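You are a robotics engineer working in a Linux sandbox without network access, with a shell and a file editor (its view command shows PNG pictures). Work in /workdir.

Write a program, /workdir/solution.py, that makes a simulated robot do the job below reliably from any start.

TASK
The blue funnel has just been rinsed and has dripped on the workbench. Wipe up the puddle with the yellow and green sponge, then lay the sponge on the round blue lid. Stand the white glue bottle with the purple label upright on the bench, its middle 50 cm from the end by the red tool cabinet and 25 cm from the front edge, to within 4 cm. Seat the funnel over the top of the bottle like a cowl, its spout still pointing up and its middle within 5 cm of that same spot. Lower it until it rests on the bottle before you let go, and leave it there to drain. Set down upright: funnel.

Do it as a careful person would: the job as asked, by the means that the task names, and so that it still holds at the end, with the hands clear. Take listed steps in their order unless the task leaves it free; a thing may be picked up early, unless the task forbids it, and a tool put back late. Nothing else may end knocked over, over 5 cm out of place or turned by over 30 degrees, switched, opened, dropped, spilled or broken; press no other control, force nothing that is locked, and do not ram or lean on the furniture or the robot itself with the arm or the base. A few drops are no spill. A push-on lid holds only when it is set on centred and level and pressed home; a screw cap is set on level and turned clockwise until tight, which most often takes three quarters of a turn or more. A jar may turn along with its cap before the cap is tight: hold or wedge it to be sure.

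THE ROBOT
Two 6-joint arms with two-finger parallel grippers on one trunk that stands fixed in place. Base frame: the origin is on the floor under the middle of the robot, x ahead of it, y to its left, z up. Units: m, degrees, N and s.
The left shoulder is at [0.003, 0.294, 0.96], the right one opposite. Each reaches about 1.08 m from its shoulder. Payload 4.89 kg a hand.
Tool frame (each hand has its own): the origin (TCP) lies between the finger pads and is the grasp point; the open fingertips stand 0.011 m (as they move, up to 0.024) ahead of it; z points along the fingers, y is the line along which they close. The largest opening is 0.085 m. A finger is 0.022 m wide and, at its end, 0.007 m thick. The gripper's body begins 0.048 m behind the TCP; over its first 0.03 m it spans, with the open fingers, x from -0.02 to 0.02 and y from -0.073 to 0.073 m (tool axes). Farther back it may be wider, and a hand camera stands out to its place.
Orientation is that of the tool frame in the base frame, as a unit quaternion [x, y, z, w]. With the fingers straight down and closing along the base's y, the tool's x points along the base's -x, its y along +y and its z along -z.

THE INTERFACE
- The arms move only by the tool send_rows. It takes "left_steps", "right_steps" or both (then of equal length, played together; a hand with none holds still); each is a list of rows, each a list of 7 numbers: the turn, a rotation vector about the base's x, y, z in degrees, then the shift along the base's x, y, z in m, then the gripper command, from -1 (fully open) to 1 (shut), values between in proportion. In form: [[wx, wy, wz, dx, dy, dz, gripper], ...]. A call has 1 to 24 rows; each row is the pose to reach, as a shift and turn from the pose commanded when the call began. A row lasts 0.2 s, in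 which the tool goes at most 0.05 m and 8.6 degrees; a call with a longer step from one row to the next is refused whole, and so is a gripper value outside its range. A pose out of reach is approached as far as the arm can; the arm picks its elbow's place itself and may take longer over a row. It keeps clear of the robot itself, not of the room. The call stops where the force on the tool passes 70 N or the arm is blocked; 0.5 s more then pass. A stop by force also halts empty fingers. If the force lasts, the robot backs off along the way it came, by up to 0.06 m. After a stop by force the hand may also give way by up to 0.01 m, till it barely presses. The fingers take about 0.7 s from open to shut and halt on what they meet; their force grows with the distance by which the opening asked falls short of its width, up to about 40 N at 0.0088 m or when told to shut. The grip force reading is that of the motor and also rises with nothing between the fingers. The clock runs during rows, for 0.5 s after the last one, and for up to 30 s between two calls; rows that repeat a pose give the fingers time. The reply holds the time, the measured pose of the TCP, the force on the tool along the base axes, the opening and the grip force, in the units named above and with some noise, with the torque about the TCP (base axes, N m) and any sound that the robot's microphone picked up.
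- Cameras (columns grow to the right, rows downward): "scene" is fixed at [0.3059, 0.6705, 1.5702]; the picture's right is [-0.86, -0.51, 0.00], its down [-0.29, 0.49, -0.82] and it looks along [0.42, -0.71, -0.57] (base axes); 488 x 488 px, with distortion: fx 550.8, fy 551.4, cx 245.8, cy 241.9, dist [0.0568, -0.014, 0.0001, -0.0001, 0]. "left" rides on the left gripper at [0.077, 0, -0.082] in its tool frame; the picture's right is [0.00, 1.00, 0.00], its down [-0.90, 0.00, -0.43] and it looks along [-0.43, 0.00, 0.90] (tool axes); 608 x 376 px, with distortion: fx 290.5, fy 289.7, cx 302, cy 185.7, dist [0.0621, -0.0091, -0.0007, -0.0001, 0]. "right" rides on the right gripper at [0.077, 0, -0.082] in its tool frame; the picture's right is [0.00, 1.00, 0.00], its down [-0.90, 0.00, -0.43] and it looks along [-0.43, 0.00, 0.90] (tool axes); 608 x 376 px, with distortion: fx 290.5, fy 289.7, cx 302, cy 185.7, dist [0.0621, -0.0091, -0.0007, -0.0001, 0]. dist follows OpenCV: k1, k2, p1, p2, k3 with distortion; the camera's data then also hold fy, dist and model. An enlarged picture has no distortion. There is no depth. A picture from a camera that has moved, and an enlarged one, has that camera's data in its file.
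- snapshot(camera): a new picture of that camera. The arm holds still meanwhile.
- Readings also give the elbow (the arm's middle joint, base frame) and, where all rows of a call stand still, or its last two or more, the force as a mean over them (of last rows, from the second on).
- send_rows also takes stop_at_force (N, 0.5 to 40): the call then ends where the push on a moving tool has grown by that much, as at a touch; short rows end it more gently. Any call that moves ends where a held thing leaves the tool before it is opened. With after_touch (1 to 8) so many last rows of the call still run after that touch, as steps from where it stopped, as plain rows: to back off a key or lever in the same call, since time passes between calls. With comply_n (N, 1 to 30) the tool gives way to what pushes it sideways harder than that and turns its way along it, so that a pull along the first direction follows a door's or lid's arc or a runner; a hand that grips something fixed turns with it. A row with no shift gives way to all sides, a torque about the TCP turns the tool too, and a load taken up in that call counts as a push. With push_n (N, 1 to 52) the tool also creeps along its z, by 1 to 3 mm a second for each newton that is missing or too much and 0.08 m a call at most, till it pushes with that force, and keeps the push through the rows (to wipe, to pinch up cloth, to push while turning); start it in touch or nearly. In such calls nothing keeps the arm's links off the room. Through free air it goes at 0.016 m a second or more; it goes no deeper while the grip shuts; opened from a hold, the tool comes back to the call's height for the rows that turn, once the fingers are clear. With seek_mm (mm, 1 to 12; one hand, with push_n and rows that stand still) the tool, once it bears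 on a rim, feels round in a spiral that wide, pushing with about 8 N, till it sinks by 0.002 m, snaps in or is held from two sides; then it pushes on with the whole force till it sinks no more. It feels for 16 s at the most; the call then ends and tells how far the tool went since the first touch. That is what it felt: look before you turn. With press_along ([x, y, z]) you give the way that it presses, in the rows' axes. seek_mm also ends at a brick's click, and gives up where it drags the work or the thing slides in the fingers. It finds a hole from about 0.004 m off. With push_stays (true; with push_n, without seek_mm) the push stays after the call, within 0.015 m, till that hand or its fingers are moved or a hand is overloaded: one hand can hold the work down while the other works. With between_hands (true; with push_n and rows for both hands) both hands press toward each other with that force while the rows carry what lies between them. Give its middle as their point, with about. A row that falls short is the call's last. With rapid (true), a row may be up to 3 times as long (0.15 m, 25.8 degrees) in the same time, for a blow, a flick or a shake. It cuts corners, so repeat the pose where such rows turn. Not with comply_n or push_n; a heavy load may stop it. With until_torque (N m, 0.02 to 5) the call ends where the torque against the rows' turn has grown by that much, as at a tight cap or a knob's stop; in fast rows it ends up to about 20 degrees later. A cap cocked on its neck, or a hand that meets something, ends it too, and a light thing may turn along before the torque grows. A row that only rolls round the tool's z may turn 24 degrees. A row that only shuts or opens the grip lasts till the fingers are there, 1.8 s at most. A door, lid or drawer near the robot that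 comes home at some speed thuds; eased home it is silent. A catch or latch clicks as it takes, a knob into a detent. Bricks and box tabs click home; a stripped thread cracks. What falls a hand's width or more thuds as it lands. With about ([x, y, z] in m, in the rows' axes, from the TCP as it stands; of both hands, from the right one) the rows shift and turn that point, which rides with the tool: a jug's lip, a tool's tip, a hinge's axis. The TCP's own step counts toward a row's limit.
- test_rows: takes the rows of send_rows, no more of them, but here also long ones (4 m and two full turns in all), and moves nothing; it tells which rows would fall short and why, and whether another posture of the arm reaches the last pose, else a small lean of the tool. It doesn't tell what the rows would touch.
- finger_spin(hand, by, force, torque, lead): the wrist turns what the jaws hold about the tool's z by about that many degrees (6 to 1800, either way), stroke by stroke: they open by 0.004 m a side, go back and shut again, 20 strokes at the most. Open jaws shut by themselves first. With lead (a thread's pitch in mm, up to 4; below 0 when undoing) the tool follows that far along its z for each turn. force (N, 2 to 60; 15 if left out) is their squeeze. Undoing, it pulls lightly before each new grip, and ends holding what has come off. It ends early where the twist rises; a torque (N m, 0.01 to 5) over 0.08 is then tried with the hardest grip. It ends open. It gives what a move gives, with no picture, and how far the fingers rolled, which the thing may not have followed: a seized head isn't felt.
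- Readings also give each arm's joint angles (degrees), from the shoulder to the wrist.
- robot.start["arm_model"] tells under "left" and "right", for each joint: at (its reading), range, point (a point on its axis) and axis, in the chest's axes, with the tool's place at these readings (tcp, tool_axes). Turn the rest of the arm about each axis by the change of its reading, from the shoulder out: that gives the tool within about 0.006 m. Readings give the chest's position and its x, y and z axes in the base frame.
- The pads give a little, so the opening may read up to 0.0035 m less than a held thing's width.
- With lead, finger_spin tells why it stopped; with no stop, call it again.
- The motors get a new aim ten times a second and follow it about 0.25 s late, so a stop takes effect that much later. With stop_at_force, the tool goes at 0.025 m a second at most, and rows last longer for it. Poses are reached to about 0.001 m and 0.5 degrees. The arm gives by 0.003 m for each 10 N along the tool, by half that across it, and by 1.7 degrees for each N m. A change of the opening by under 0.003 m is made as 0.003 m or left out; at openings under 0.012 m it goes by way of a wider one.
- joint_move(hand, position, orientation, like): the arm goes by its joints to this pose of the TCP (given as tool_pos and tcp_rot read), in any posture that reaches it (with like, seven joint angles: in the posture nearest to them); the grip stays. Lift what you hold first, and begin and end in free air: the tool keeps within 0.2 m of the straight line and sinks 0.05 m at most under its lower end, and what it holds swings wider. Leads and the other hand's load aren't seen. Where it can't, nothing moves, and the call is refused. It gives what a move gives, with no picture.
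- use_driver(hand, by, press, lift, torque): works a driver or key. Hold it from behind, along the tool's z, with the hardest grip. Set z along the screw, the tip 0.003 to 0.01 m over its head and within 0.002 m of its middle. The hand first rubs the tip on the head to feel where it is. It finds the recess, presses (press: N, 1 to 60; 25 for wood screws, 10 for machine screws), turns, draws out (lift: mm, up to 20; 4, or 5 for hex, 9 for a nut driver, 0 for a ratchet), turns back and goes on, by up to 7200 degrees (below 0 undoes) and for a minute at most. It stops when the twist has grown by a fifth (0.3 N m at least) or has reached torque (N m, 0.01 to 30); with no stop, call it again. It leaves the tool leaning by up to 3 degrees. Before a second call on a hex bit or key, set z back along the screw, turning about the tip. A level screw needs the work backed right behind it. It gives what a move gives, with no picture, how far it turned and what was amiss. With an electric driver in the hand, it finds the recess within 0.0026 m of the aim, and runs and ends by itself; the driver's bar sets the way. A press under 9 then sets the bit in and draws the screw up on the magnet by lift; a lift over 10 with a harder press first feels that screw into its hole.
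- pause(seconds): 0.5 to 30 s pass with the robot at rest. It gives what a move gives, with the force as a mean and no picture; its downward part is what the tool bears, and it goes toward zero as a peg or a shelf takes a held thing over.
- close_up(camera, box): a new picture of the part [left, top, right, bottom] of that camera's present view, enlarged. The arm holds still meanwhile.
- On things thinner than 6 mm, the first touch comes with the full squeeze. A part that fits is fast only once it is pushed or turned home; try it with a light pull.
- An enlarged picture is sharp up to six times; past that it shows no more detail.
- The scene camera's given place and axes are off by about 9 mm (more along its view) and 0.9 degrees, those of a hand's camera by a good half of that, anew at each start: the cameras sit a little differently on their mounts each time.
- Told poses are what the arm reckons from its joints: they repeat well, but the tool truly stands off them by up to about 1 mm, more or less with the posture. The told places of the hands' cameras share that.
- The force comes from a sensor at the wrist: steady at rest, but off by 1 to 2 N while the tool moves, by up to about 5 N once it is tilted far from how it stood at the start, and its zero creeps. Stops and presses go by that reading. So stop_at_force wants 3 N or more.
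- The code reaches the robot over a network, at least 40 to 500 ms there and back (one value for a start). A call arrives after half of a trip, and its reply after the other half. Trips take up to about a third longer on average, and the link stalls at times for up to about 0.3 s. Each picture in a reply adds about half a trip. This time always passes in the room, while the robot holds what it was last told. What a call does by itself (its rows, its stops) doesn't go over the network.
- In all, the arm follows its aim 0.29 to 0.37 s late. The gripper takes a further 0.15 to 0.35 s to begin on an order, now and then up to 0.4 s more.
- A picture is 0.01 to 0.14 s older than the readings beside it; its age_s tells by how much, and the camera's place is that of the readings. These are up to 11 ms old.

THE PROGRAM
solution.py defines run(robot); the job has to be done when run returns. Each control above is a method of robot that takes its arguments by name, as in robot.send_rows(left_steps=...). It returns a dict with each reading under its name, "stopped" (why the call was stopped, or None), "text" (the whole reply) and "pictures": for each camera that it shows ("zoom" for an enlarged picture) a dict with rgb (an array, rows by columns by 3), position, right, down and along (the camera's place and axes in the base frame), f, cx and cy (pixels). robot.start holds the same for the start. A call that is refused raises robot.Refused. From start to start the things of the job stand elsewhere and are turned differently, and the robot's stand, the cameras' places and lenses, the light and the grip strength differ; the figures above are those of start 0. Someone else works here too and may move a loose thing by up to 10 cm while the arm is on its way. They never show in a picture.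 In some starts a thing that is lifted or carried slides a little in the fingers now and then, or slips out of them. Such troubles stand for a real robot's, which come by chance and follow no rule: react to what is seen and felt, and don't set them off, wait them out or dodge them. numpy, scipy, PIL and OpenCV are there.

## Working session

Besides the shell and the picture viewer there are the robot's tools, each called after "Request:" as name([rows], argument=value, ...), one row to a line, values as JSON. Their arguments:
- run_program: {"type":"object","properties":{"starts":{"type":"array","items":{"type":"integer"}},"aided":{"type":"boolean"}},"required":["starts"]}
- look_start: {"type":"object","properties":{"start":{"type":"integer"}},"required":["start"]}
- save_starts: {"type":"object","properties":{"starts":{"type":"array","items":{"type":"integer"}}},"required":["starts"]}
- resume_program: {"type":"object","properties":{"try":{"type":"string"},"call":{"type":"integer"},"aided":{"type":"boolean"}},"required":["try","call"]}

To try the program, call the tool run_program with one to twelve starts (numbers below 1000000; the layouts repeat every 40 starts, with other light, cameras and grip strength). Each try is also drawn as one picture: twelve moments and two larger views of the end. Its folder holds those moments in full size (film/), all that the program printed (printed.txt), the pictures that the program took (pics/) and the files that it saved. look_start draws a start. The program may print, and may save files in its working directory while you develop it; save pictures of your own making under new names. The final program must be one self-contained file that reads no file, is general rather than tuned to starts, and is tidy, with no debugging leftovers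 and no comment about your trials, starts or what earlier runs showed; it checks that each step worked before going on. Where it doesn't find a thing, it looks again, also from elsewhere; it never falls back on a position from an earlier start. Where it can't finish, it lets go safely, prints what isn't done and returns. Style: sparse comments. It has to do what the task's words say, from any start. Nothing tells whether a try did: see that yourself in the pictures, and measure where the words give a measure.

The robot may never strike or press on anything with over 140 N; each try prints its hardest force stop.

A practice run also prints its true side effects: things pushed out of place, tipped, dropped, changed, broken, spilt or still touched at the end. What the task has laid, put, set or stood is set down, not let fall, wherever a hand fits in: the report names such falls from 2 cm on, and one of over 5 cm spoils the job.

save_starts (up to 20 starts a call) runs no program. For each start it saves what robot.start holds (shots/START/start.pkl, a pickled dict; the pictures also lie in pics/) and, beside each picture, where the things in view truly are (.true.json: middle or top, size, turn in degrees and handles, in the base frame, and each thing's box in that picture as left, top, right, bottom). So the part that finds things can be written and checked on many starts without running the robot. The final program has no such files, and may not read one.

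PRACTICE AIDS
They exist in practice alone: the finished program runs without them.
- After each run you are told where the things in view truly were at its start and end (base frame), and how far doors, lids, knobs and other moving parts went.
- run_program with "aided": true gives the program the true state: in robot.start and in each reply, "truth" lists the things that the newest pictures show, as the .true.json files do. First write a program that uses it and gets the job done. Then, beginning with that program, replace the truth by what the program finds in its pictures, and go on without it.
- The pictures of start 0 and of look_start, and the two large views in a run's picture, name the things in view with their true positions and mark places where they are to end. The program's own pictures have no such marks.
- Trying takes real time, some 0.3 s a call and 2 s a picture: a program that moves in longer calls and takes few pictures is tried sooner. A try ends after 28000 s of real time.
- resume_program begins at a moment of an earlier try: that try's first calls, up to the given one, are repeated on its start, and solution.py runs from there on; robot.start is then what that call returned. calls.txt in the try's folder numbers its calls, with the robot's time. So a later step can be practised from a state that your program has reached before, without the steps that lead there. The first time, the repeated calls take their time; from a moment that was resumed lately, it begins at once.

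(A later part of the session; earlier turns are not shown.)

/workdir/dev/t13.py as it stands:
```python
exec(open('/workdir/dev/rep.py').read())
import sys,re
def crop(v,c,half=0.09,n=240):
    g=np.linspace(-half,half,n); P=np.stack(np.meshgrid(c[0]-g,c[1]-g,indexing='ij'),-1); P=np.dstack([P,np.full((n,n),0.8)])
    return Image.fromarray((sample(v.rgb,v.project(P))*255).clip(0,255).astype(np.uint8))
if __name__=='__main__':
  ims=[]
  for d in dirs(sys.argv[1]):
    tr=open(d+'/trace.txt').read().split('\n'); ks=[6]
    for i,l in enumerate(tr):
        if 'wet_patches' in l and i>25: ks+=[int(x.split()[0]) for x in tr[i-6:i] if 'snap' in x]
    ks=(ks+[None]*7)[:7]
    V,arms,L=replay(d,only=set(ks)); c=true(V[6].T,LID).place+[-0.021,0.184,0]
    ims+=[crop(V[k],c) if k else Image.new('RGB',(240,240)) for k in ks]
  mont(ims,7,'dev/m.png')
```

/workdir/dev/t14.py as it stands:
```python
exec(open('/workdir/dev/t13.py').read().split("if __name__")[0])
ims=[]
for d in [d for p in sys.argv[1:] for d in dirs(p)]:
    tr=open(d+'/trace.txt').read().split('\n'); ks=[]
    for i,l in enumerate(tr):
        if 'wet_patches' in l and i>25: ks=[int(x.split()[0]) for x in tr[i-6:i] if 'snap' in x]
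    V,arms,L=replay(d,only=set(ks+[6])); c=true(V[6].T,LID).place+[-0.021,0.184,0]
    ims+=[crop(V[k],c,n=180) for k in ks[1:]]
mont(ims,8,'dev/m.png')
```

```bash
cd /workdir && cat src/h_handling.py src/i_job.py; cat dev/build.py
```

```text
# ---------------------------------------------------------------- handling things

STAND_OFF = 0.10
SWERVES = (0, 15, -15, 30, -30, 45, -45, 60, -60, 80, -80)
# Grasps of a fallen thing, as the tool's azimuth from the way that it points and the tool's lean.
RIGHTING = ((0, -45), (0, -55), (0, -35), (0, -62))
FETCHING = {BOTTLE: ((0, 0), (0, 15), (180, 0), (0, 30)), FUNNEL: ((180, 0), (180, 15), (0, -30))}


def upright_grasps(arm, thing):
    """Tool axes for taking a thing, the handiest first."""
    outward = arm.outward(thing.place)
    if thing.shape is not SPONGE:
        return [pointing(outward + swerve, lean) for lean in (45, 30, 15) for swerve in SWERVES]
    along = (heading(thing.lengthwise) - outward + 90) % 180 - 90
    return [yawed(outward) @ turn([0, -np.radians(lean), 0]) @ pointing(azimuth, 0)
            for lean in (0, 8, 16) for azimuth in (along, along - np.copysign(180, along))]


def fallen_grasp(thing, azimuth, lean):
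    return pointing(heading(thing.lengthwise) + azimuth, lean)


class Handling(Scene):
    """Picking up, carrying and setting down, each checked by sight or touch."""

    def approach_room(self, arm, thing, axes):
        pose = grasp_pose(thing, axes)
        return self.room(arm, [self.above(arm, pose.back(STAND_OFF)), pose.back(STAND_OFF), pose], thing.shape)

    def close_in(self, arm, shape, grasps):
        """Brings the open fingers round a thing, look by look; tells whether it was where it was expected."""
        thing = self.things[shape]
        axes = roomiest(grasps(arm, thing), lambda axes: self.approach_room(arm, thing, axes))
        self.travel(arm, grasp_pose(thing, axes).back(STAND_OFF))
        views = []
        for back in (STAND_OFF / 2, 0) if thing.fallen else (STAND_OFF / 2, 0, 0):
            views.append(arm.look())
            seen = self.sight(shape, views[-1:])
            if not seen or shifted_much(seen, thing):
                arm.follow([grasp_pose(thing, axes).back(STAND_OFF)], 0.1)
                self.things[shape] = seen or self.find(arm, shape)
                return False
            thing = self.things[shape] = fit(seen, views, UPRIGHT if len(views) > 1 else STANDING, (6, 4, 3))
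            if arm.feel(grasp_pose(thing, axes).back(back)):
                raise Setback(f"the hand met something on its way to the {shape.name}")
        return True

    def pick(self, arm, shape, grasps=upright_grasps):
        if not any(self.close_in(arm, shape, grasps) for _ in range(6)):
            raise Setback(f"the {shape.name} does not keep still")
        load = Load.gripped(self.things[shape], arm.pose)
        arm.set_opening(load.grip.opening)
        arm.load = load
        arm.check_hold()

    def measure_load(self, arm, *more_views):
        """Looks how the held thing sits now, for it may have slid in the fingers; tells whether it was made out."""
        views, held = [arm.look(), *more_views], arm.held
        freedom = LOOSE if held.shape is FUNNEL else SLIDING
        seen = best_fit(fit(held.shifted(-slide * UP), views, freedom) for slide in (0, 0.015, 0.03, 0.045))
        if seen:
            arm.load = arm.load.seen(seen, arm.pose)
        return seen is not None

    def carry_way(self, arm, goal):
        """Places for the held thing's foot on a way to above the goal, low over whatever lies under it."""
        shape, low = arm.load.shape, arm.load.grip.carry_height
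        obstacles = self.others(shape)
        route = self.bench.route(arm.held.place, goal, shape.radius(), [t for t in obstacles if apart(t.place, goal) > 0.03])
        heights = np.full(len(route), self.bench.level + low)
        for thing in obstacles:
            near = apart(route, thing.place) < shape.radius() + thing.shape.radius(low - 0.01) + 0.015
            if thing.fallen:
                near = cdist(route, thing.body[:, :2]).min(axis=1) < shape.radius() + 0.025
            heights[near] = np.maximum(heights[near], thing.body[:, 2].max() + 0.025)
        places = [at_height(point, z) for i, z in enumerate(np.maximum(heights[:-1], heights[1:])) for point in route[i:i + 2]]
        return np.array(places[:1] + [b for a, b in zip(places, places[1:]) if (a != b).any()])

    def carry(self, arm, goal, azimuths=None):
        """Takes the held thing to above the goal, with the hand so turned that it can set it down and draw back."""
        shape, now, places = arm.load.shape, arm.pose.azimuth, self.carry_way(arm, goal)
        gone = np.r_[0, np.cumsum(apart(places[1:], places[:-1]))]
        under = [thing.shape for thing in self.others() if apart(thing.place, goal) < 0.03]

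        def way(azimuth):
            turns = now + ((azimuth - now + 180) % 360 - 180) * gone / max(gone[-1], 0.02)
            return [arm.load.standing(*station) for station in (*zip(places, turns), (places[-1], azimuth))]

        def room(azimuth):
            down = arm.load.standing(goal, azimuth)
            return min(self.room(arm, way(azimuth), shape, load=arm.load),
                       self.room(arm, [down, down.back(STAND_OFF)], shape, *under))

        azimuth = roomiest(azimuths or [arm.outward(goal) + swerve for swerve in SWERVES], room, 0.012)
        high = np.flatnonzero(places[:, 2] > self.bench.level + 0.1)
        if len(high):
            arm.follow(way(azimuth)[:high[0] + 1], 0.06, rising=0.15)
            self.measure_load(arm)
            arm.follow(way(azimuth)[high[0]:], 0.12)
        else:
            arm.follow(way(azimuth), 0.06)

    def lower(self, arm, height):
        """Lowers the held thing till it rests; tells how far its foot then is above this height."""
        if not arm.feel(arm.pose.shifted((height - 0.015 - arm.held.place[2]) * UP)):
            raise Setback(f"the {arm.load.shape.name} met no support")
        return arm.held.place[2] - height

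    def let_go(self, arm, height):
        held = arm.held
        arm.follow([arm.pose.shifted(-0.0007 * UP)])
        arm.release()
        self.things[held.shape] = replace(held, place=at_height(held.place, height))
        arm.follow([arm.pose.back(STAND_OFF)], 0.1)

    def set_down(self, arm, height):
        shape = arm.load.shape
        if self.lower(arm, height) > 0.01:
            self.measure_load(arm)
            if arm.held.place[2] > height + 0.012:
                raise Setback(f"something is in the way of the {shape.name}")
        self.let_go(arm, height)
        self.things[shape] = self.sight(shape, [arm.look()]) or self.find(arm, shape)

    def put(self, arm, goal):
        self.carry(arm, goal)
        self.set_down(arm, goal[2])

    def free_place(self, shape, near, radius):
        """A place near a point that is bare, within easy reach and not needed for the job."""
        needed = ([] if shape is BOTTLE else [self.bench.spot]) + ([] if self.puddle is None else [self.puddle.mean(axis=0)])
        obstacles = self.others(shape) + [Thing(LID, place, np.eye(3)) for place in needed]
        owner = self.right if shape is SPONGE else self.left
        return self.bench.free_place(near, radius, obstacles, owner.pivots[0])

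    def put_aside(self, arm):
        self.put(arm, self.free_place(arm.load.shape, arm.held.place, arm.load.shape.radius()))

    def righting_ways(self, arm, load, pose, place):
        """Ways to lift a fallen thing, turn it upright and stand it at a place."""
        raised = Pose(at_height(pose.place, self.bench.level + 0.14), pose.axes)
        for swerve in SWERVES:
            down = load.standing(place, arm.outward(place) + swerve)
            yield [pose, raised, Pose(raised.place, down.axes), down.shifted(0.03 * UP), down]

    def righting_room(self, arm, thing, axes):
        pose, room = grasp_pose(thing, axes), self.approach_room(arm, thing, axes)
        if room < 0:
            return room
        load, place = Load.gripped(thing, pose), self.free_place(thing.shape, pose.place, thing.shape.radius())
        return min(room, max(self.room(arm, way, thing.shape, load=load) for way in self.righting_ways(arm, load, pose, place)))

    def pick_fallen(self, shape, grasps, room):
        thing = self.things[shape]
        arm, grasp = roomiest([(arm, grasp) for grasp in grasps for arm in self.arms],
                              lambda option: room(option[0], thing, fallen_grasp(thing, *option[1])))
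        self.pick(arm, shape, lambda _, seen: [fallen_grasp(seen, *grasp)])
        return arm

    def bring_nearer(self, shape):
        """Lays a fallen thing down again nearer by, pointing across the arm."""
        arm = self.pick_fallen(shape, FETCHING[shape], self.approach_room)
        start, height = arm.pose, self.things[shape].place[2]
        place = at_height(self.free_place(shape, start.place - [0.15, 0, 0], 0.09), start.place[2])
        ways = ([start.shifted(rise * UP), Pose(place + rise * UP, yawed(angle) @ start.axes)]
                for rise in (0.05, 0.17) for angle in (90, -90, 60, -60))
        arm.follow(roomiest(ways, lambda way: self.room(arm, way, shape, load=arm.load)), 0.06)
        self.lower(arm, height)
        self.let_go(arm, height)
        self.park(arm)
        self.take_stock()

    def stand_up(self, shape):
        if shape not in self.things or not self.things[shape].fallen:
            return
        try:
            arm = self.pick_fallen(shape, RIGHTING, self.righting_room)
        except NoWay:
            self.bring_nearer(shape)
            arm = self.pick_fallen(shape, RIGHTING, self.righting_room)
        ways = self.righting_ways(arm, arm.load, arm.pose, self.free_place(shape, arm.pose.place, shape.radius()))
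        arm.follow(roomiest(ways, lambda way: self.room(arm, way, shape, load=arm.load))[1:-1], 0.08)
        self.set_down(arm, self.bench.level)
        self.park(arm)

    def free_hands(self):
        """Sets down whatever is held and takes both hands clear."""
        for arm in sorted(self.arms, key=lambda arm: arm.load is not None):
            for _ in range(2):
                with suppress(Setback):
                    if arm.load and not arm.held.fallen:
                        self.put_aside(arm)
            with suppress(Setback):
                if arm.load:
                    self.lower(arm, self.bench.level)
            with suppress(Setback):
                if arm.opening < OPEN:
                    arm.release()
                if self.bench:
                    if arm.pose.place[2] < self.bench.level + TRAVEL_HEIGHT - 0.01:
                        arm.follow([arm.pose.back(0.04)], 0.1)
                    self.park(arm)


# ---------------------------------------------------------------- the job

ATTEMPTS = 12


class Job(Handling):
    def __init__(self, robot):
        super().__init__(robot)
        self.lowered = False  # whether the funnel was lowered onto the bottle, not dropped there

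    def wiped(self):
        return self.bench is not None and self.puddle is None

    def sponge_laid(self):
        sponge, lid = self.things.get(SPONGE), self.things.get(LID)
        return sponge and lid and apart(sponge.place, lid.place) < 0.02

    def bottle_stood(self):
        bottle = self.things.get(BOTTLE)
        return self.bench and bottle and bottle.tilt < 10 and apart(bottle.place, self.bench.spot) < 0.025

    def funnel_seated(self):
        funnel = self.things.get(FUNNEL)
        return (self.lowered and funnel and -0.01 < funnel.place[2] - self.bench.level - SEAT < 0.02
                and funnel.tilt < 12 and apart(funnel.point(0.06), self.bench.spot) < 0.035)

    def undone(self):
        checks = {"wiping up the puddle": self.wiped, "laying the sponge on the lid": self.sponge_laid,
                  "standing the bottle on its spot": self.bottle_stood, "seating the funnel": self.funnel_seated}
        return [step for step, done in checks.items() if not done()]

    def move_funnel_from(self, place, distance):
        if FUNNEL in self.things and apart(self.things[FUNNEL].place, place) < distance:
            self.stand_up(FUNNEL)
        if FUNNEL in self.things and apart(self.things[FUNNEL].place, place) < distance:
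            self.lowered = False
            self.pick(self.left, FUNNEL)
            self.put_aside(self.left)
            self.park(self.left)

    def strokes(self, arm, azimuth):
        """Poses that take the sponge twice round over the whole puddle, broadside on."""
        axes = yawed(azimuth)[:2, :2]
        low, high = (extreme(self.puddle @ axes, axis=0) for extreme in (np.min, np.max))
        span = max(high[0] - low[0] - 0.06, 0.02)
        lanes = (low[0] + high[0]) / 2 + np.linspace(-span / 2, span / 2, 2 + 2 * int(span / 0.07))
        ends = (low[1] - 0.008, high[1] + 0.008)
        corners = [axes @ (lane, end) for i, lane in enumerate(lanes) for end in ends[::(-1) ** i]]
        return [arm.load.standing(at_height(corner, self.bench.level), azimuth) for corner in corners * 2]

    def wipe(self):
        arm, middle = self.right, at_height(self.puddle.mean(axis=0), self.bench.level)
        self.move_funnel_from(middle, 0.12)
        self.pick(arm, SPONGE)
        for _ in range(4):
            azimuth = roomiest([arm.outward(middle) + swerve for swerve in SWERVES],
                               lambda azimuth: self.room(arm, self.strokes(arm, azimuth), SPONGE, load=arm.load))
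            strokes = self.strokes(arm, azimuth)
            self.carry(arm, arm.load.at(strokes[0]).place, [azimuth])
            rise = self.lower(arm, self.bench.level)
            arm.follow([pose.shifted(rise * UP) for pose in strokes], 0.06, push_n=6, press_along=[0, 0, -1])
            self.carry(arm, self.things[LID].point(LID.height))
            views = [self.look_at(self.left, middle, self.left.outward(middle) + swerve) for swerve in (-25, 5, 35)]
            plans = [Plan(view, middle, [arm.held, *self.others(SPONGE)]) for view in views]
            wet = [patch for patch in self.bench.wet_patches(plans) if apart(patch, middle).min() < 0.08]
            self.puddle = np.vstack(wet) if wet else None
            self.things[LID] = self.sight(LID, views) or self.things[LID]
            self.park(self.left)
            if not wet:
                return
        raise Setback("the bench is still wet")

    def lay_sponge(self):
        if not self.right.load:
            self.pick(self.right, SPONGE)
        self.put(self.right, self.things[LID].point(LID.height))
        self.park(self.right)
        if not self.sponge_laid():
            raise Setback("the sponge is not on the middle of the lid")

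    def stand_bottle(self):
        self.move_funnel_from(self.things[BOTTLE].place, 0.05)
        self.stand_up(BOTTLE)
        self.move_funnel_from(self.bench.spot, 0.115)
        self.pick(self.left, BOTTLE)
        self.put(self.left, self.bench.spot)
        if not self.bottle_stood():
            raise Setback("the bottle is not on its spot")

    def centre_funnel(self):
        """Holds the funnel over the bottle and measures it there with both cameras."""
        self.carry(self.left, self.things[BOTTLE].point(SEAT))
        side_view = self.right.look()
        self.measure_load(self.left, side_view)
        side_view.hide(self.left.held.parts)
        bottle = self.sight(BOTTLE, [side_view])
        if not bottle or apart(bottle.place, self.things[BOTTLE].place) > 0.012:
            raise Setback("the bottle is not under the funnel")

    def seat_funnel(self):
        self.lowered = False
        self.stand_up(FUNNEL)
        self.move_funnel_from(self.things[BOTTLE].place, 0.05)
        arm, target = self.left, self.things[BOTTLE].point(0.17)
        azimuth = arm.outward(target)
        views = [self.look_at(arm, target, azimuth, (45, 35, 25))]
        self.park(arm)
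        views.append(self.look_at(self.right, target, azimuth + 90, (45, 35, 25)))
        self.things[BOTTLE] = fit(self.sight(BOTTLE, views) or self.things[BOTTLE], views, UPRIGHT, (6, 4, 3))
        if self.things[BOTTLE].match < FAIR_MATCH or not self.bottle_stood():
            raise Setback("the bottle is not on its spot")
        self.pick(arm, FUNNEL)
        rise = np.inf
        # Off centre, the bottle's nozzle catches on the mouth of the spout: then try a little to each side.
        for nudge in [np.zeros(3)] + [yawed(azimuth + way) @ [0.004, 0, 0] for way in (0, 180, 60, 240, 120, 300)]:
            if rise > 0.02:
                self.centre_funnel()
            seat = self.things[BOTTLE].point(SEAT) + nudge
            over = arm.load.standing(seat + 0.03 * UP, arm.pose.azimuth)
            top = max(arm.pose.place[2], over.place[2])
            arm.follow([Pose(at_height(pose.place, top), pose.axes) for pose in (arm.pose, over)] + [over], 0.05)
            rise = self.lower(arm, seat[2])
            if rise < 0.007:
                break
        if rise > 0.02:
            raise Setback("the funnel does not go down over the bottle")
        self.let_go(arm, seat[2])
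        self.lowered = True

    def work(self):
        if not self.wiped():
            self.wipe()
        if self.right.load or not self.sponge_laid():
            self.lay_sponge()
        if not self.bottle_stood():
            self.stand_bottle()
        if not self.funnel_seated():
            self.seat_funnel()


def run(robot):
    job = Job(robot)
    setbacks = []
    for attempt in range(ATTEMPTS, -1, -1):
        try:
            job.take_stock()
            if not job.undone():
                print("Done: the puddle is wiped up, the sponge is on the lid and the funnel sits on the bottle.")
                return
            if attempt:
                job.work()
        except Setback as setback:
            print(f"Setback: {setback}.")
            setbacks.append(str(setback))
        job.free_hands()
        if len(setbacks) > 1 and setbacks[-1] == setbacks[-2] and "not in sight" in setbacks[-1]:
            break
    print("Not done:", "; ".join(job.undone()) or "the last check")
import sys,glob
s=''.join(open(f).read() for f in sorted(glob.glob('/workdir/src/*.py')))
if 'dev' in sys.argv: s+=open('/workdir/dev/hooks.py').read()
for a in sys.argv[2:]: s+=open('/workdir/dev/'+a).read()
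open('/workdir/solution.py','w').write(s)
compile(s,'solution.py','exec'); print(len(s.split('\n')),'lines')
```

```bash
cd /workdir && python dev/build.py dev && cat dev/hooks.py && cat dev/events.py && ls runs | tail -15
```

```text
1383 lines


# ==== DEV HOOKS
import pickle as _pk, time as _time, traceback as _tb
_run = run
class _Spy:
    def __init__(s, robot):
        s.r = robot; s.start = robot.start; s.Refused = robot.Refused; s.n = 0; s.out = open('trace.txt', 'w'); s.log = []; s.T = {}
        s.note('start', robot.start, {})
    def say(s, *a): print(*a, file=s.out, flush=True)
    def note(s, name, rep, kw):
        for t in rep.get('truth') or []: s.T[t['name']] = t
        s.log.append((name, s.n, dict(rep), {k: v for k, v in kw.items() if 'steps' not in k}))
        if name == 'send_rows':
            h = 'left' if 'left_steps' in kw else 'right'
            tr = ' '.join('%s%s%s' % (n[0].upper(), np.round(np.array(s.T[n]['centre']) * 1000).astype(int).tolist(), s.T[n].get('tilt', '')) for n in ('sponge', 'glue bottle', 'funnel') if n in s.T).replace(', ', ',')
            snd = [l for l in rep['text'].split('\n') if 'heard' in l]
            s.say('%3d %6.1f' % (s.n, rep['clock']), h[0], len(kw[h + '_steps']), np.round(np.array(rep[h + '_tool_pos']) * 1000, 1).tolist(), 'F', rep[h + '_contact_force'], 'w', rep[h + '_grip_width'], rep[h + '_gripper_force'], '|', tr, (rep['stopped'] or '')[:90], *snd)
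        elif name == 'snapshot': s.say('%3d' % s.n, 'snap', kw['camera'])
    def __getattr__(s, name):
        def call(**kw):
            rep = getattr(s.r, name)(**kw); s.n += 1; s.note(name, rep, kw); return rep
        return call
def _desc(t):
    return 'None' if t is None else '%s %s tilt %.1f m %.2f' % (t.shape.name, np.round(t.place * 1000, 1).tolist(), t.tilt, t.match)
def run(robot):
    spy = _Spy(robot); jobs = []
    def wrap(cls, name, after=None):
        f = getattr(cls, name)
        def g(self, *a, **k):
            if isinstance(self, Job) and not jobs: jobs.append(self)
            if not after: spy.say('   >', name, *[getattr(x, 'name', None) or getattr(x, 'side', None) or (np.round(x, 3) if isinstance(x, np.ndarray) and x.size < 4 else '') for x in a])
            try: r = f(self, *a, **k)
            except Setback as e:
                if not getattr(e, 'told', 0): spy.say('   ! SETBACK in', name, ':', e); e.told = 1
                raise
            if after: spy.say('   =', name, after(self, r))
            return r
        setattr(cls, name, g)
    for n in ('take_stock', 'wipe', 'lay_sponge', 'stand_bottle', 'seat_funnel', 'pick', 'carry', 'put_aside', 'free_hands', 'find', 'let_go', 'stand_up', 'bring_nearer', 'close_in'):
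        if hasattr(Job, n): wrap(Job, n)
    wrap(Job, 'sight', lambda j, r: _desc(r))
    wrap(Job, 'lower', lambda j, r: '%.1f mm' % (r * 1000))
    for n in ('first_reading', 'new_reading'): wrap(Job, n, lambda j, r: '; '.join(_desc(t) for t in j.things.values()) + ' spot %s' % np.round(j.bench.spot, 4))
    wrap(Job, 'measure_load', lambda j, r: '%s %s' % (r, [_desc(a.held) for a in j.arms if a.load]))
    wrap(Bench, 'wet_patches', lambda j, r: [(np.round(p.mean(0), 3).tolist(), len(p)) for p in r])
    if 'MISCHIEF' in globals(): MISCHIEF(spy)
    try: _run(spy)
    except Exception:
        spy.say(_tb.format_exc()); print(_tb.format_exc()[-900:])
    j = jobs[0]
    _pk.dump(dict(log=spy.log, mount={a.side: a.mount_error for a in j.arms}, level=j.bench and j.bench.level, spot=j.bench and j.bench.spot, puddle=j.puddle), open('log.pkl', 'wb'))
import sys,glob,re,pickle,numpy as np
for d in [d for p in sys.argv[1:] for d in sorted(glob.glob(f'/workdir/runs/{p}_start*'),key=lambda s:int(s.split('start')[1]))]:
    L=open(d+'/trace.txt').read().split('\n'); ev=[]; prev=None; low=[]; ms=[]
    for i,l in enumerate(L):
        if '! SETBACK' in l: ev.append('L%d:%s'%(i+1,l.split(':',1)[1].strip()))
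        if '> close_in' in l and '> pick' not in L[i-1]: ev.append('L%d:re-aim %s'%(i+1,l.split()[3]))
        if '> find' in l or '> bring' in l or '> put_aside' in l: ev.append('L%d:%s'%(i+1,l.split()[1]))
        if '= lower' in l: low.append(l.split()[2])
        if '= sight' in l: ms.append(float(l.split()[-1]) if 'None' not in l else 0)
        if '= wet' in l and l.count('([')!=(0 if prev else 1): ev.append('L%d:%s'%(i+1,l[17:120]))
        if '= wet' in l: prev=1
        if 'thud' in l or 'Traceback' in l: ev.append('L%d:%s'%(i+1,'thud' if 'thud' in l else 'CRASH'))
    print(d.split('/')[-1],'lower',' '.join(low),'| least match %.2f'%min(ms or [0]),'|','; '.join(ev))
015_start9
016_start14
016_start9
017_start10
017_start14
017_start15
017_start18
017_start19
017_start41
017_start42
017_start43
017_start46
017_start47
017_start51
017_start9
```

Request:
run_program(starts=[40,44,45,48,49,50,52,53,54,55,56,57], aided=true)

```text
start 40: the program ran to its end; ended at 216 s after 110 calls; force stops 0; side effects: none; picture: runs/018_start40/film.png
truly, at the start (base frame, m): sponge middle [0.86, -0.125, 0.816]; lid middle [0.69, -0.33, 0.805], turned -90.0 degrees; glue bottle middle [0.78, 0.336, 0.887], turned -71.0 degrees; arms' mounting strip top [0.675, 0.45, 0.8], turned -90.0 degrees; funnel middle [0.764, 0.13, 0.862], turned 84.0 degrees
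truly, at the end (base frame, m): sponge middle [0.69, -0.33, 0.826]; lid middle [0.69, -0.33, 0.805], turned -90.0 degrees; glue bottle middle [0.784, -0.05, 0.887], turned -97.0 degrees; arms' mounting strip top [0.675, 0.45, 0.8], turned -90.0 degrees; funnel middle [0.786, -0.04, 0.952], turned 74.0 degrees
truly, parts that move: steering wheel turns from -35 (shut) to 35 (open) degrees: -0 at the start, -0 to -0 on the way, -0 at the end; transmitter power switch slides from 0 (shut) to 8 (open) mm: 0 at the start, 0 to 0 on the way, 0 at the end; throttle trigger slides from 0 (shut) to 12 (open) mm: -0 at the start, -0 to -0 on the way, -0 at the end; front right wheel hub turns from 0 (shut) to 360 (open) degrees: 0 at the start, 0 to 0 on the way, 0 at the end; front outer door latch turns from 0 (shut) to 90 (open) degrees: 0 at the start, 0 to 0 on the way, 0 at the end
Done: the puddle is wiped up, the sponge is on the lid and the funnel sits on the bottle.

start 44: the program ran to its end; ended at 223 s after 109 calls; force stops 0; side effects: none; picture: runs/018_start44/film.png
truly, at the start (base frame, m): sponge middle [0.858, -0.074, 0.816]; lid middle [0.64, -0.38, 0.805], turned -90.0 degrees; glue bottle middle [0.654, 0.285, 0.887], turned 108.0 degrees; arms' mounting strip top [0.625, 0.4, 0.8], turned -90.0 degrees; funnel middle [0.601, 0.064, 0.862], turned -79.0 degrees
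truly, at the end (base frame, m): sponge middle [0.64, -0.379, 0.826]; lid middle [0.64, -0.38, 0.805], turned -90.0 degrees; glue bottle middle [0.735, -0.099, 0.887], turned 83.0 degrees; arms' mounting strip top [0.625, 0.4, 0.8], turned -90.0 degrees; funnel middle [0.736, -0.109, 0.952], turned -83.0 degrees
truly, parts that move: steering wheel turns from -35 (shut) to 35 (open) degrees: -0 at the start, -0 to -0 on the way, -0 at the end; transmitter power switch slides from 0 (shut) to 8 (open) mm: 0 at the start, 0 to 0 on the way, 0 at the end; throttle trigger slides from 0 (shut) to 12 (open) mm: -0 at the start, -0 to -0 on the way, -0 at the end; front right wheel hub turns from 0 (shut) to 360 (open) degrees: 0 at the start, 0 to 0 on the way, 0 at the end; front outer door latch turns from 0 (shut) to 90 (open) degrees: 0 at the start, 0 to 0 on the way, 0 at the end; outer battery door turns from 0 (shut) to 90 (open) degrees: 90 at the start, 90 to 90 on the way, 90 at the end
Done: the puddle is wiped up, the sponge is on the lid and the funnel sits on the bottle.

start 45: the program ran to its end; ended at 252 s after 134 calls; force stops 0; side effects: none; picture: runs/018_start45/film.png
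truly, at the start (base frame, m): sponge middle [0.873, -0.082, 0.816]; lid middle [0.69, -0.33, 0.805], turned -90.0 degrees; glue bottle middle [0.626, 0.317, 0.887], turned -155.0 degrees; arms' mounting strip top [0.675, 0.45, 0.8], turned -90.0 degrees; funnel middle [0.605, 0.166, 0.862], turned -7.0 degrees
truly, at the end (base frame, m): sponge middle [0.692, -0.331, 0.826]; lid middle [0.69, -0.33, 0.805], turned -90.0 degrees; glue bottle middle [0.787, -0.046, 0.887], turned -178.0 degrees; arms' mounting strip top [0.675, 0.45, 0.8], turned -90.0 degrees; funnel middle [0.797, -0.047, 0.952], turned -9.0 degrees
truly, parts that move: steering wheel turns from -35 (shut) to 35 (open) degrees: -0 at the start, -0 to -0 on the way, -0 at the end; transmitter power switch slides from 0 (shut) to 8 (open) mm: 0 at the start, 0 to 0 on the way, 0 at the end; throttle trigger slides from 0 (shut) to 12 (open) mm: -0 at the start, -0 to -0 on the way, -0 at the end; front right wheel hub turns from 0 (shut) to 360 (open) degrees: 0 at the start, 0 to 0 on the way, 0 at the end; front outer door latch turns from 0 (shut) to 90 (open) degrees: 0 at the start, 0 to 0 on the way, 0 at the end
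Done: the puddle is wiped up, the sponge is on the lid and the funnel sits on the bottle.

start 48: the program ran to its end; ended at 197 s after 110 calls; force stops 0; side effects: none; picture: runs/018_start48/film.png
truly, at the start (base frame, m): sponge middle [0.809, 0.016, 0.816]; lid middle [0.64, -0.28, 0.805], turned -90.0 degrees; glue bottle middle [0.598, 0.364, 0.887], turned -27.0 degrees; arms' mounting strip top [0.625, 0.5, 0.8], turned -90.0 degrees; funnel middle [0.557, 0.121, 0.862], turned 40.0 degrees
truly, at the end (base frame, m): sponge middle [0.641, -0.279, 0.826]; lid middle [0.64, -0.28, 0.805], turned -90.0 degrees; glue bottle middle [0.735, 0.006, 0.887], turned -52.0 degrees; arms' mounting strip top [0.625, 0.5, 0.8], turned -90.0 degrees; funnel middle [0.742, 0.012, 0.952], turned 42.0 degrees
truly, parts that move: steering wheel turns from -35 (shut) to 35 (open) degrees: -0 at the start, -0 to -0 on the way, -0 at the end; transmitter power switch slides from 0 (shut) to 8 (open) mm: 0 at the start, 0 to 0 on the way, 0 at the end; throttle trigger slides from 0 (shut) to 12 (open) mm: -0 at the start, -0 to -0 on the way, -0 at the end; front right wheel hub turns from 0 (shut) to 360 (open) degrees: 0 at the start, 0 to 0 on the way, 0 at the end; front outer door latch turns from 0 (shut) to 90 (open) degrees: 0 at the start, 0 to 0 on the way, 0 at the end; outer battery door turns from 0 (shut) to 90 (open) degrees: 90 at the start, 90 to 90 on the way, 90 at the end
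Done: the puddle is wiped up, the sponge is on the lid and the funnel sits on the bottle.

start 49: the program ran to its end; ended at 219 s after 111 calls; force stops 0; side effects: none; picture: runs/018_start49/film.png
truly, at the start (base frame, m): sponge middle [0.839, -0.114, 0.816]; lid middle [0.64, -0.28, 0.805], turned -90.0 degrees; glue bottle middle [0.693, 0.365, 0.887], turned -8.0 degrees; arms' mounting strip top [0.625, 0.5, 0.8], turned -90.0 degrees; funnel middle [0.714, 0.122, 0.862], turned -82.0 degrees
truly, at the end (base frame, m): sponge middle [0.64, -0.281, 0.826]; lid middle [0.64, -0.28, 0.805], turned -90.0 degrees; glue bottle middle [0.74, 0.004, 0.887], turned -35.0 degrees; arms' mounting strip top [0.625, 0.5, 0.8], turned -90.0 degrees; funnel middle [0.74, -0.006, 0.952], turned -89.0 degrees
truly, parts that move: steering wheel turns from -35 (shut) to 35 (open) degrees: -0 at the start, -0 to -0 on the way, -0 at the end; transmitter power switch slides from 0 (shut) to 8 (open) mm: 0 at the start, 0 to 0 on the way, 0 at the end; throttle trigger slides from 0 (shut) to 12 (open) mm: -0 at the start, -0 to -0 on the way, -0 at the end; front right wheel hub turns from 0 (shut) to 360 (open) degrees: 0 at the start, 0 to 0 on the way, 0 at the end; front outer door latch turns from 0 (shut) to 90 (open) degrees: 0 at the start, 0 to 0 on the way, 0 at the end
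Done: the puddle is wiped up, the sponge is on the lid and the funnel sits on the bottle.

start 50: the program ran to its end; ended at 228 s after 109 calls; force stops 0; side effects: none; picture: runs/018_start50/film.png
truly, at the start (base frame, m): sponge middle [0.822, -0.24, 0.816]; lid middle [0.69, -0.33, 0.805], turned -90.0 degrees; glue bottle middle [0.639, 0.31, 0.887], turned 170.0 degrees; arms' mounting strip top [0.675, 0.45, 0.8], turned -90.0 degrees; funnel middle [0.755, 0.175, 0.862], turned -53.0 degrees
truly, at the end (base frame, m): sponge middle [0.689, -0.331, 0.826]; lid middle [0.69, -0.33, 0.805], turned -90.0 degrees; glue bottle middle [0.787, -0.049, 0.887], turned 148.0 degrees; arms' mounting strip top [0.675, 0.45, 0.8], turned -90.0 degrees; funnel middle [0.791, -0.058, 0.952], turned -68.0 degrees
truly, parts that move: steering wheel turns from -35 (shut) to 35 (open) degrees: -0 at the start, -0 to -0 on the way, -0 at the end; transmitter power switch slides from 0 (shut) to 8 (open) mm: 0 at the start, 0 to 0 on the way, 0 at the end; throttle trigger slides from 0 (shut) to 12 (open) mm: -0 at the start, -0 to -0 on the way, -0 at the end; front right wheel hub turns from 0 (shut) to 360 (open) degrees: 0 at the start, 0 to 0 on the way, 0 at the end; front outer door latch turns from 0 (shut) to 90 (open) degrees: 0 at the start, 0 to 0 on the way, 0 at the end
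Done: the puddle is wiped up, the sponge is on the lid and the funnel sits on the bottle.

start 52: the program ran to its end; ended at 222 s after 111 calls; force stops 0; side effects: none; picture: runs/018_start52/film.png
truly, at the start (base frame, m): sponge middle [0.813, -0.138, 0.816]; lid middle [0.69, -0.33, 0.805], turned -90.0 degrees; glue bottle middle [0.766, 0.316, 0.887], turned -90.0 degrees; arms' mounting strip top [0.675, 0.45, 0.8], turned -90.0 degrees; funnel middle [0.603, 0.242, 0.862], turned 152.0 degrees
truly, at the end (base frame, m): sponge middle [0.69, -0.332, 0.826]; lid middle [0.69, -0.33, 0.805], turned -90.0 degrees; glue bottle middle [0.784, -0.05, 0.887], turned -114.0 degrees; arms' mounting strip top [0.675, 0.45, 0.8], turned -90.0 degrees; funnel middle [0.777, -0.043, 0.952], turned 140.0 degrees
truly, parts that move: steering wheel turns from -35 (shut) to 35 (open) degrees: -0 at the start, -0 to -0 on the way, -0 at the end; throttle trigger slides from 0 (shut) to 12 (open) mm: -0 at the start, -0 to -0 on the way, -0 at the end; front right wheel hub turns from 0 (shut) to 360 (open) degrees: 0 at the start, 0 to 0 on the way, 0 at the end; front outer door latch turns from 0 (shut) to 90 (open) degrees: 0 at the start, 0 to 0 on the way, 0 at the end; transmitter power switch slides from 0 (shut) to 8 (open) mm: 0 at the start, 0 to 0 on the way, 0 at the end
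Done: the puddle is wiped up, the sponge is on the lid and the funnel sits on the bottle.

start 53: the program ran to its end; ended at 216 s after 110 calls; force stops 0; side effects: none; picture: runs/018_start53/film.png
truly, at the start (base frame, m): sponge middle [0.866, -0.056, 0.816]; lid middle [0.64, -0.33, 0.805], turned -90.0 degrees; glue bottle middle [0.732, 0.333, 0.887], turned -80.0 degrees; arms' mounting strip top [0.625, 0.45, 0.8], turned -90.0 degrees; funnel middle [0.589, 0.115, 0.862], turned -19.0 degrees
truly, at the end (base frame, m): sponge middle [0.641, -0.332, 0.826]; lid middle [0.64, -0.33, 0.805], turned -90.0 degrees; glue bottle middle [0.737, -0.049, 0.887], turned -107.0 degrees; arms' mounting strip top [0.625, 0.45, 0.8], turned -90.0 degrees; funnel middle [0.746, -0.052, 0.952], turned -23.0 degrees
truly, parts that move: steering wheel turns from -35 (shut) to 35 (open) degrees: -0 at the start, -0 to -0 on the way, -0 at the end; transmitter power switch slides from 0 (shut) to 8 (open) mm: 0 at the start, 0 to 0 on the way, 0 at the end; throttle trigger slides from 0 (shut) to 12 (open) mm: -0 at the start, -0 to -0 on the way, -0 at the end; front right wheel hub turns from 0 (shut) to 360 (open) degrees: 0 at the start, 0 to 0 on the way, 0 at the end; front outer door latch turns from 0 (shut) to 90 (open) degrees: 0 at the start, 0 to 0 on the way, 0 at the end; outer battery door turns from 0 (shut) to 90 (open) degrees: 90 at the start, 90 to 90 on the way, 90 at the end
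Done: the puddle is wiped up, the sponge is on the lid and the funnel sits on the bottle.

start 54: the program ran to its end; ended at 238 s after 117 calls; force stops 0; side effects: none; picture: runs/018_start54/film.png
truly, at the start (base frame, m): sponge middle [0.84, -0.042, 0.816]; lid middle [0.64, -0.28, 0.805], turned -90.0 degrees; glue bottle middle [0.571, 0.364, 0.887], turned 46.0 degrees; arms' mounting strip top [0.625, 0.5, 0.8], turned -90.0 degrees; funnel middle [0.552, 0.092, 0.862], turned -59.0 degrees
truly, at the end (base frame, m): sponge middle [0.642, -0.28, 0.826]; lid middle [0.64, -0.28, 0.805], turned -90.0 degrees; glue bottle middle [0.736, -0.001, 0.887], turned 20.0 degrees; arms' mounting strip top [0.625, 0.5, 0.8], turned -90.0 degrees; funnel middle [0.742, -0.009, 0.952], turned -55.0 degrees
truly, parts that move: steering wheel turns from -35 (shut) to 35 (open) degrees: -0 at the start, -0 to -0 on the way, -0 at the end; transmitter power switch slides from 0 (shut) to 8 (open) mm: 0 at the start, 0 to 0 on the way, 0 at the end; throttle trigger slides from 0 (shut) to 12 (open) mm: -0 at the start, -0 to -0 on the way, -0 at the end; front right wheel hub turns from 0 (shut) to 360 (open) degrees: 0 at the start, 0 to 0 on the way, 0 at the end; front outer door latch turns from 0 (shut) to 90 (open) degrees: 0 at the start, 0 to 0 on the way, 0 at the end; outer battery door turns from 0 (shut) to 90 (open) degrees: 90 at the start, 90 to 90 on the way, 90 at the end
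Done: the puddle is wiped up, the sponge is on the lid and the funnel sits on the bottle.

start 55: the program ran to its end; ended at 220 s after 110 calls; force stops 0; side effects: none; picture: runs/018_start55/film.png
truly, at the start (base frame, m): sponge middle [0.792, -0.114, 0.816]; lid middle [0.64, -0.38, 0.805], turned -90.0 degrees; glue bottle middle [0.639, 0.254, 0.887], turned -161.0 degrees; arms' mounting strip top [0.625, 0.4, 0.8], turned -90.0 degrees; funnel middle [0.644, 0.101, 0.862], turned 61.0 degrees
truly, at the end (base frame, m): sponge middle [0.641, -0.383, 0.826]; lid middle [0.64, -0.38, 0.805], turned -90.0 degrees; glue bottle middle [0.739, -0.097, 0.887], turned 178.0 degrees; arms' mounting strip top [0.625, 0.4, 0.8], turned -90.0 degrees; funnel middle [0.745, -0.089, 0.952], turned 53.0 degrees
truly, parts that move: steering wheel turns from -35 (shut) to 35 (open) degrees: -0 at the start, -0 to -0 on the way, -0 at the end; transmitter power switch slides from 0 (shut) to 8 (open) mm: 0 at the start, 0 to 0 on the way, 0 at the end; throttle trigger slides from 0 (shut) to 12 (open) mm: -0 at the start, -0 to -0 on the way, -0 at the end; front right wheel hub turns from 0 (shut) to 360 (open) degrees: 0 at the start, 0 to 0 on the way, 0 at the end; front outer door latch turns from 0 (shut) to 90 (open) degrees: 0 at the start, 0 to 0 on the way, 0 at the end
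Done: the puddle is wiped up, the sponge is on the lid and the funnel sits on the bottle.

start 56: the program ran to its end; ended at 351 s after 168 calls; force stops 0; side effects: none; picture: runs/018_start56/film.png
truly, at the start (base frame, m): sponge middle [0.823, -0.094, 0.816]; lid middle [0.69, -0.33, 0.805], turned -90.0 degrees; glue bottle middle [0.77, 0.318, 0.887], turned 145.0 degrees; arms' mounting strip top [0.675, 0.45, 0.8], turned -90.0 degrees; funnel middle [0.651, 0.07, 0.862], turned 107.0 degrees
truly, at the end (base frame, m): sponge middle [0.691, -0.33, 0.826]; lid middle [0.69, -0.33, 0.805], turned -90.0 degrees; glue bottle middle [0.786, -0.047, 0.887], turned 128.0 degrees; arms' mounting strip top [0.675, 0.45, 0.8], turned -90.0 degrees; funnel middle [0.783, -0.038, 0.952], turned 105.0 degrees
truly, parts that move: steering wheel turns from -35 (shut) to 35 (open) degrees: -0 at the start, -0 to -0 on the way, -0 at the end; throttle trigger slides from 0 (shut) to 12 (open) mm: -0 at the start, -0 to -0 on the way, -0 at the end; front right wheel hub turns from 0 (shut) to 360 (open) degrees: 0 at the start, 0 to 0 on the way, 0 at the end; front outer door latch turns from 0 (shut) to 90 (open) degrees: 0 at the start, 0 to 0 on the way, 0 at the end; outer battery door turns from 0 (shut) to 90 (open) degrees: 90 at the start, 90 to 90 on the way, 90 at the end; transmitter power switch slides from 0 (shut) to 8 (open) mm: 0 at the start, 0 to 0 on the way, 0 at the end
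Setback: the glue bottle is not in the fingers.
Setback: the glue bottle is not in the fingers.
Done: the puddle is wiped up, the sponge is on the lid and the funnel sits on the bottle.

start 57: the program ran to its end; ended at 209 s after 111 calls; force stops 0; side effects: none; picture: runs/018_start57/film.png
truly, at the start (base frame, m): sponge middle [0.827, 0.006, 0.816]; lid middle [0.69, -0.28, 0.805], turned -90.0 degrees; glue bottle middle [0.762, 0.384, 0.887], turned -127.0 degrees; arms' mounting strip top [0.675, 0.5, 0.8], turned -90.0 degrees; funnel middle [0.632, 0.241, 0.862], turned -60.0 degrees
truly, at the end (base frame, m): sponge middle [0.69, -0.282, 0.826]; lid middle [0.69, -0.281, 0.805], turned -90.0 degrees; glue bottle middle [0.788, 0.003, 0.887], turned -154.0 degrees; arms' mounting strip top [0.675, 0.5, 0.8], turned -90.0 degrees; funnel middle [0.79, -0.006, 0.952], turned -73.0 degrees
truly, parts that move: steering wheel turns from -35 (shut) to 35 (open) degrees: -0 at the start, -0 to -0 on the way, -0 at the end; transmitter power switch slides from 0 (shut) to 8 (open) mm: 0 at the start, 0 to 0 on the way, 0 at the end; throttle trigger slides from 0 (shut) to 12 (open) mm: -0 at the start, -0 to -0 on the way, -0 at the end; front right wheel hub turns from 0 (shut) to 360 (open) degrees: 0 at the start, 0 to 0 on the way, 0 at the end; front outer door latch turns from 0 (shut) to 90 (open) degrees: 0 at the start, 0 to 0 on the way, 0 at the end
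Done: the puddle is wiped up, the sponge is on the lid and the funnel sits on the bottle.
```

```bash
cd /workdir && python dev/events.py 018; python dev/t14.py 018; (python -m pyflakes --version; python -m flake8 --version; python -m pylint --version) 2>&1 | head
```

```text
018_start40 lower 4.6 4.5 -2.0 -1.5 | least match 0.63 | 
018_start44 lower 5.2 4.7 -0.2 1.6 | least match 0.62 | 
018_start45 lower 3.0 2.5 -0.1 10.0 8.7 20.9 11.2 12.3 18.6 18.2 | least match 0.63 | 
018_start48 lower 2.7 3.0 -0.4 -1.4 | least match 0.60 | L20:[([0.619, -0.093], 1122), ([1.138, -0.069], 33)]
018_start49 lower 3.0 3.7 -0.2 -0.4 | least match 0.61 | L20:[([0.62, -0.095], 1100), ([1.139, -0.042], 65), ([1.138, -0.075], 36)]
018_start50 lower 3.3 3.8 0.2 -0.8 | least match 0.63 | 
018_start52 lower 4.9 6.1 0.5 -0.2 | least match 0.59 | L108:re-aim funnel
018_start53 lower 3.8 5.4 0.1 -0.5 | least match 0.62 | L20:[([0.619, -0.147], 1097), ([1.141, -0.093], 81)]
018_start54 lower 4.5 5.3 1.0 -0.2 | least match 0.60 | L20:[([0.619, -0.095], 1116), ([1.139, -0.078], 74)]; L111:re-aim funnel; L116:re-aim funnel
018_start55 lower 2.9 1.4 0.4 -1.6 | least match 0.58 | L20:[([0.62, -0.197], 1104), ([0.967, -0.091], 56)]
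018_start56 lower 5.0 4.8 0.3 -0.7 | least match 0.60 | L85:the glue bottle is not in the fingers; L127:the glue bottle is not in the fingers
018_start57 lower 5.8 4.7 0.2 -0.2 | least match 0.59 | 
python3.13: No module named pyflakes
python3.13: No module named flake8
python3.13: No module named pylint
```

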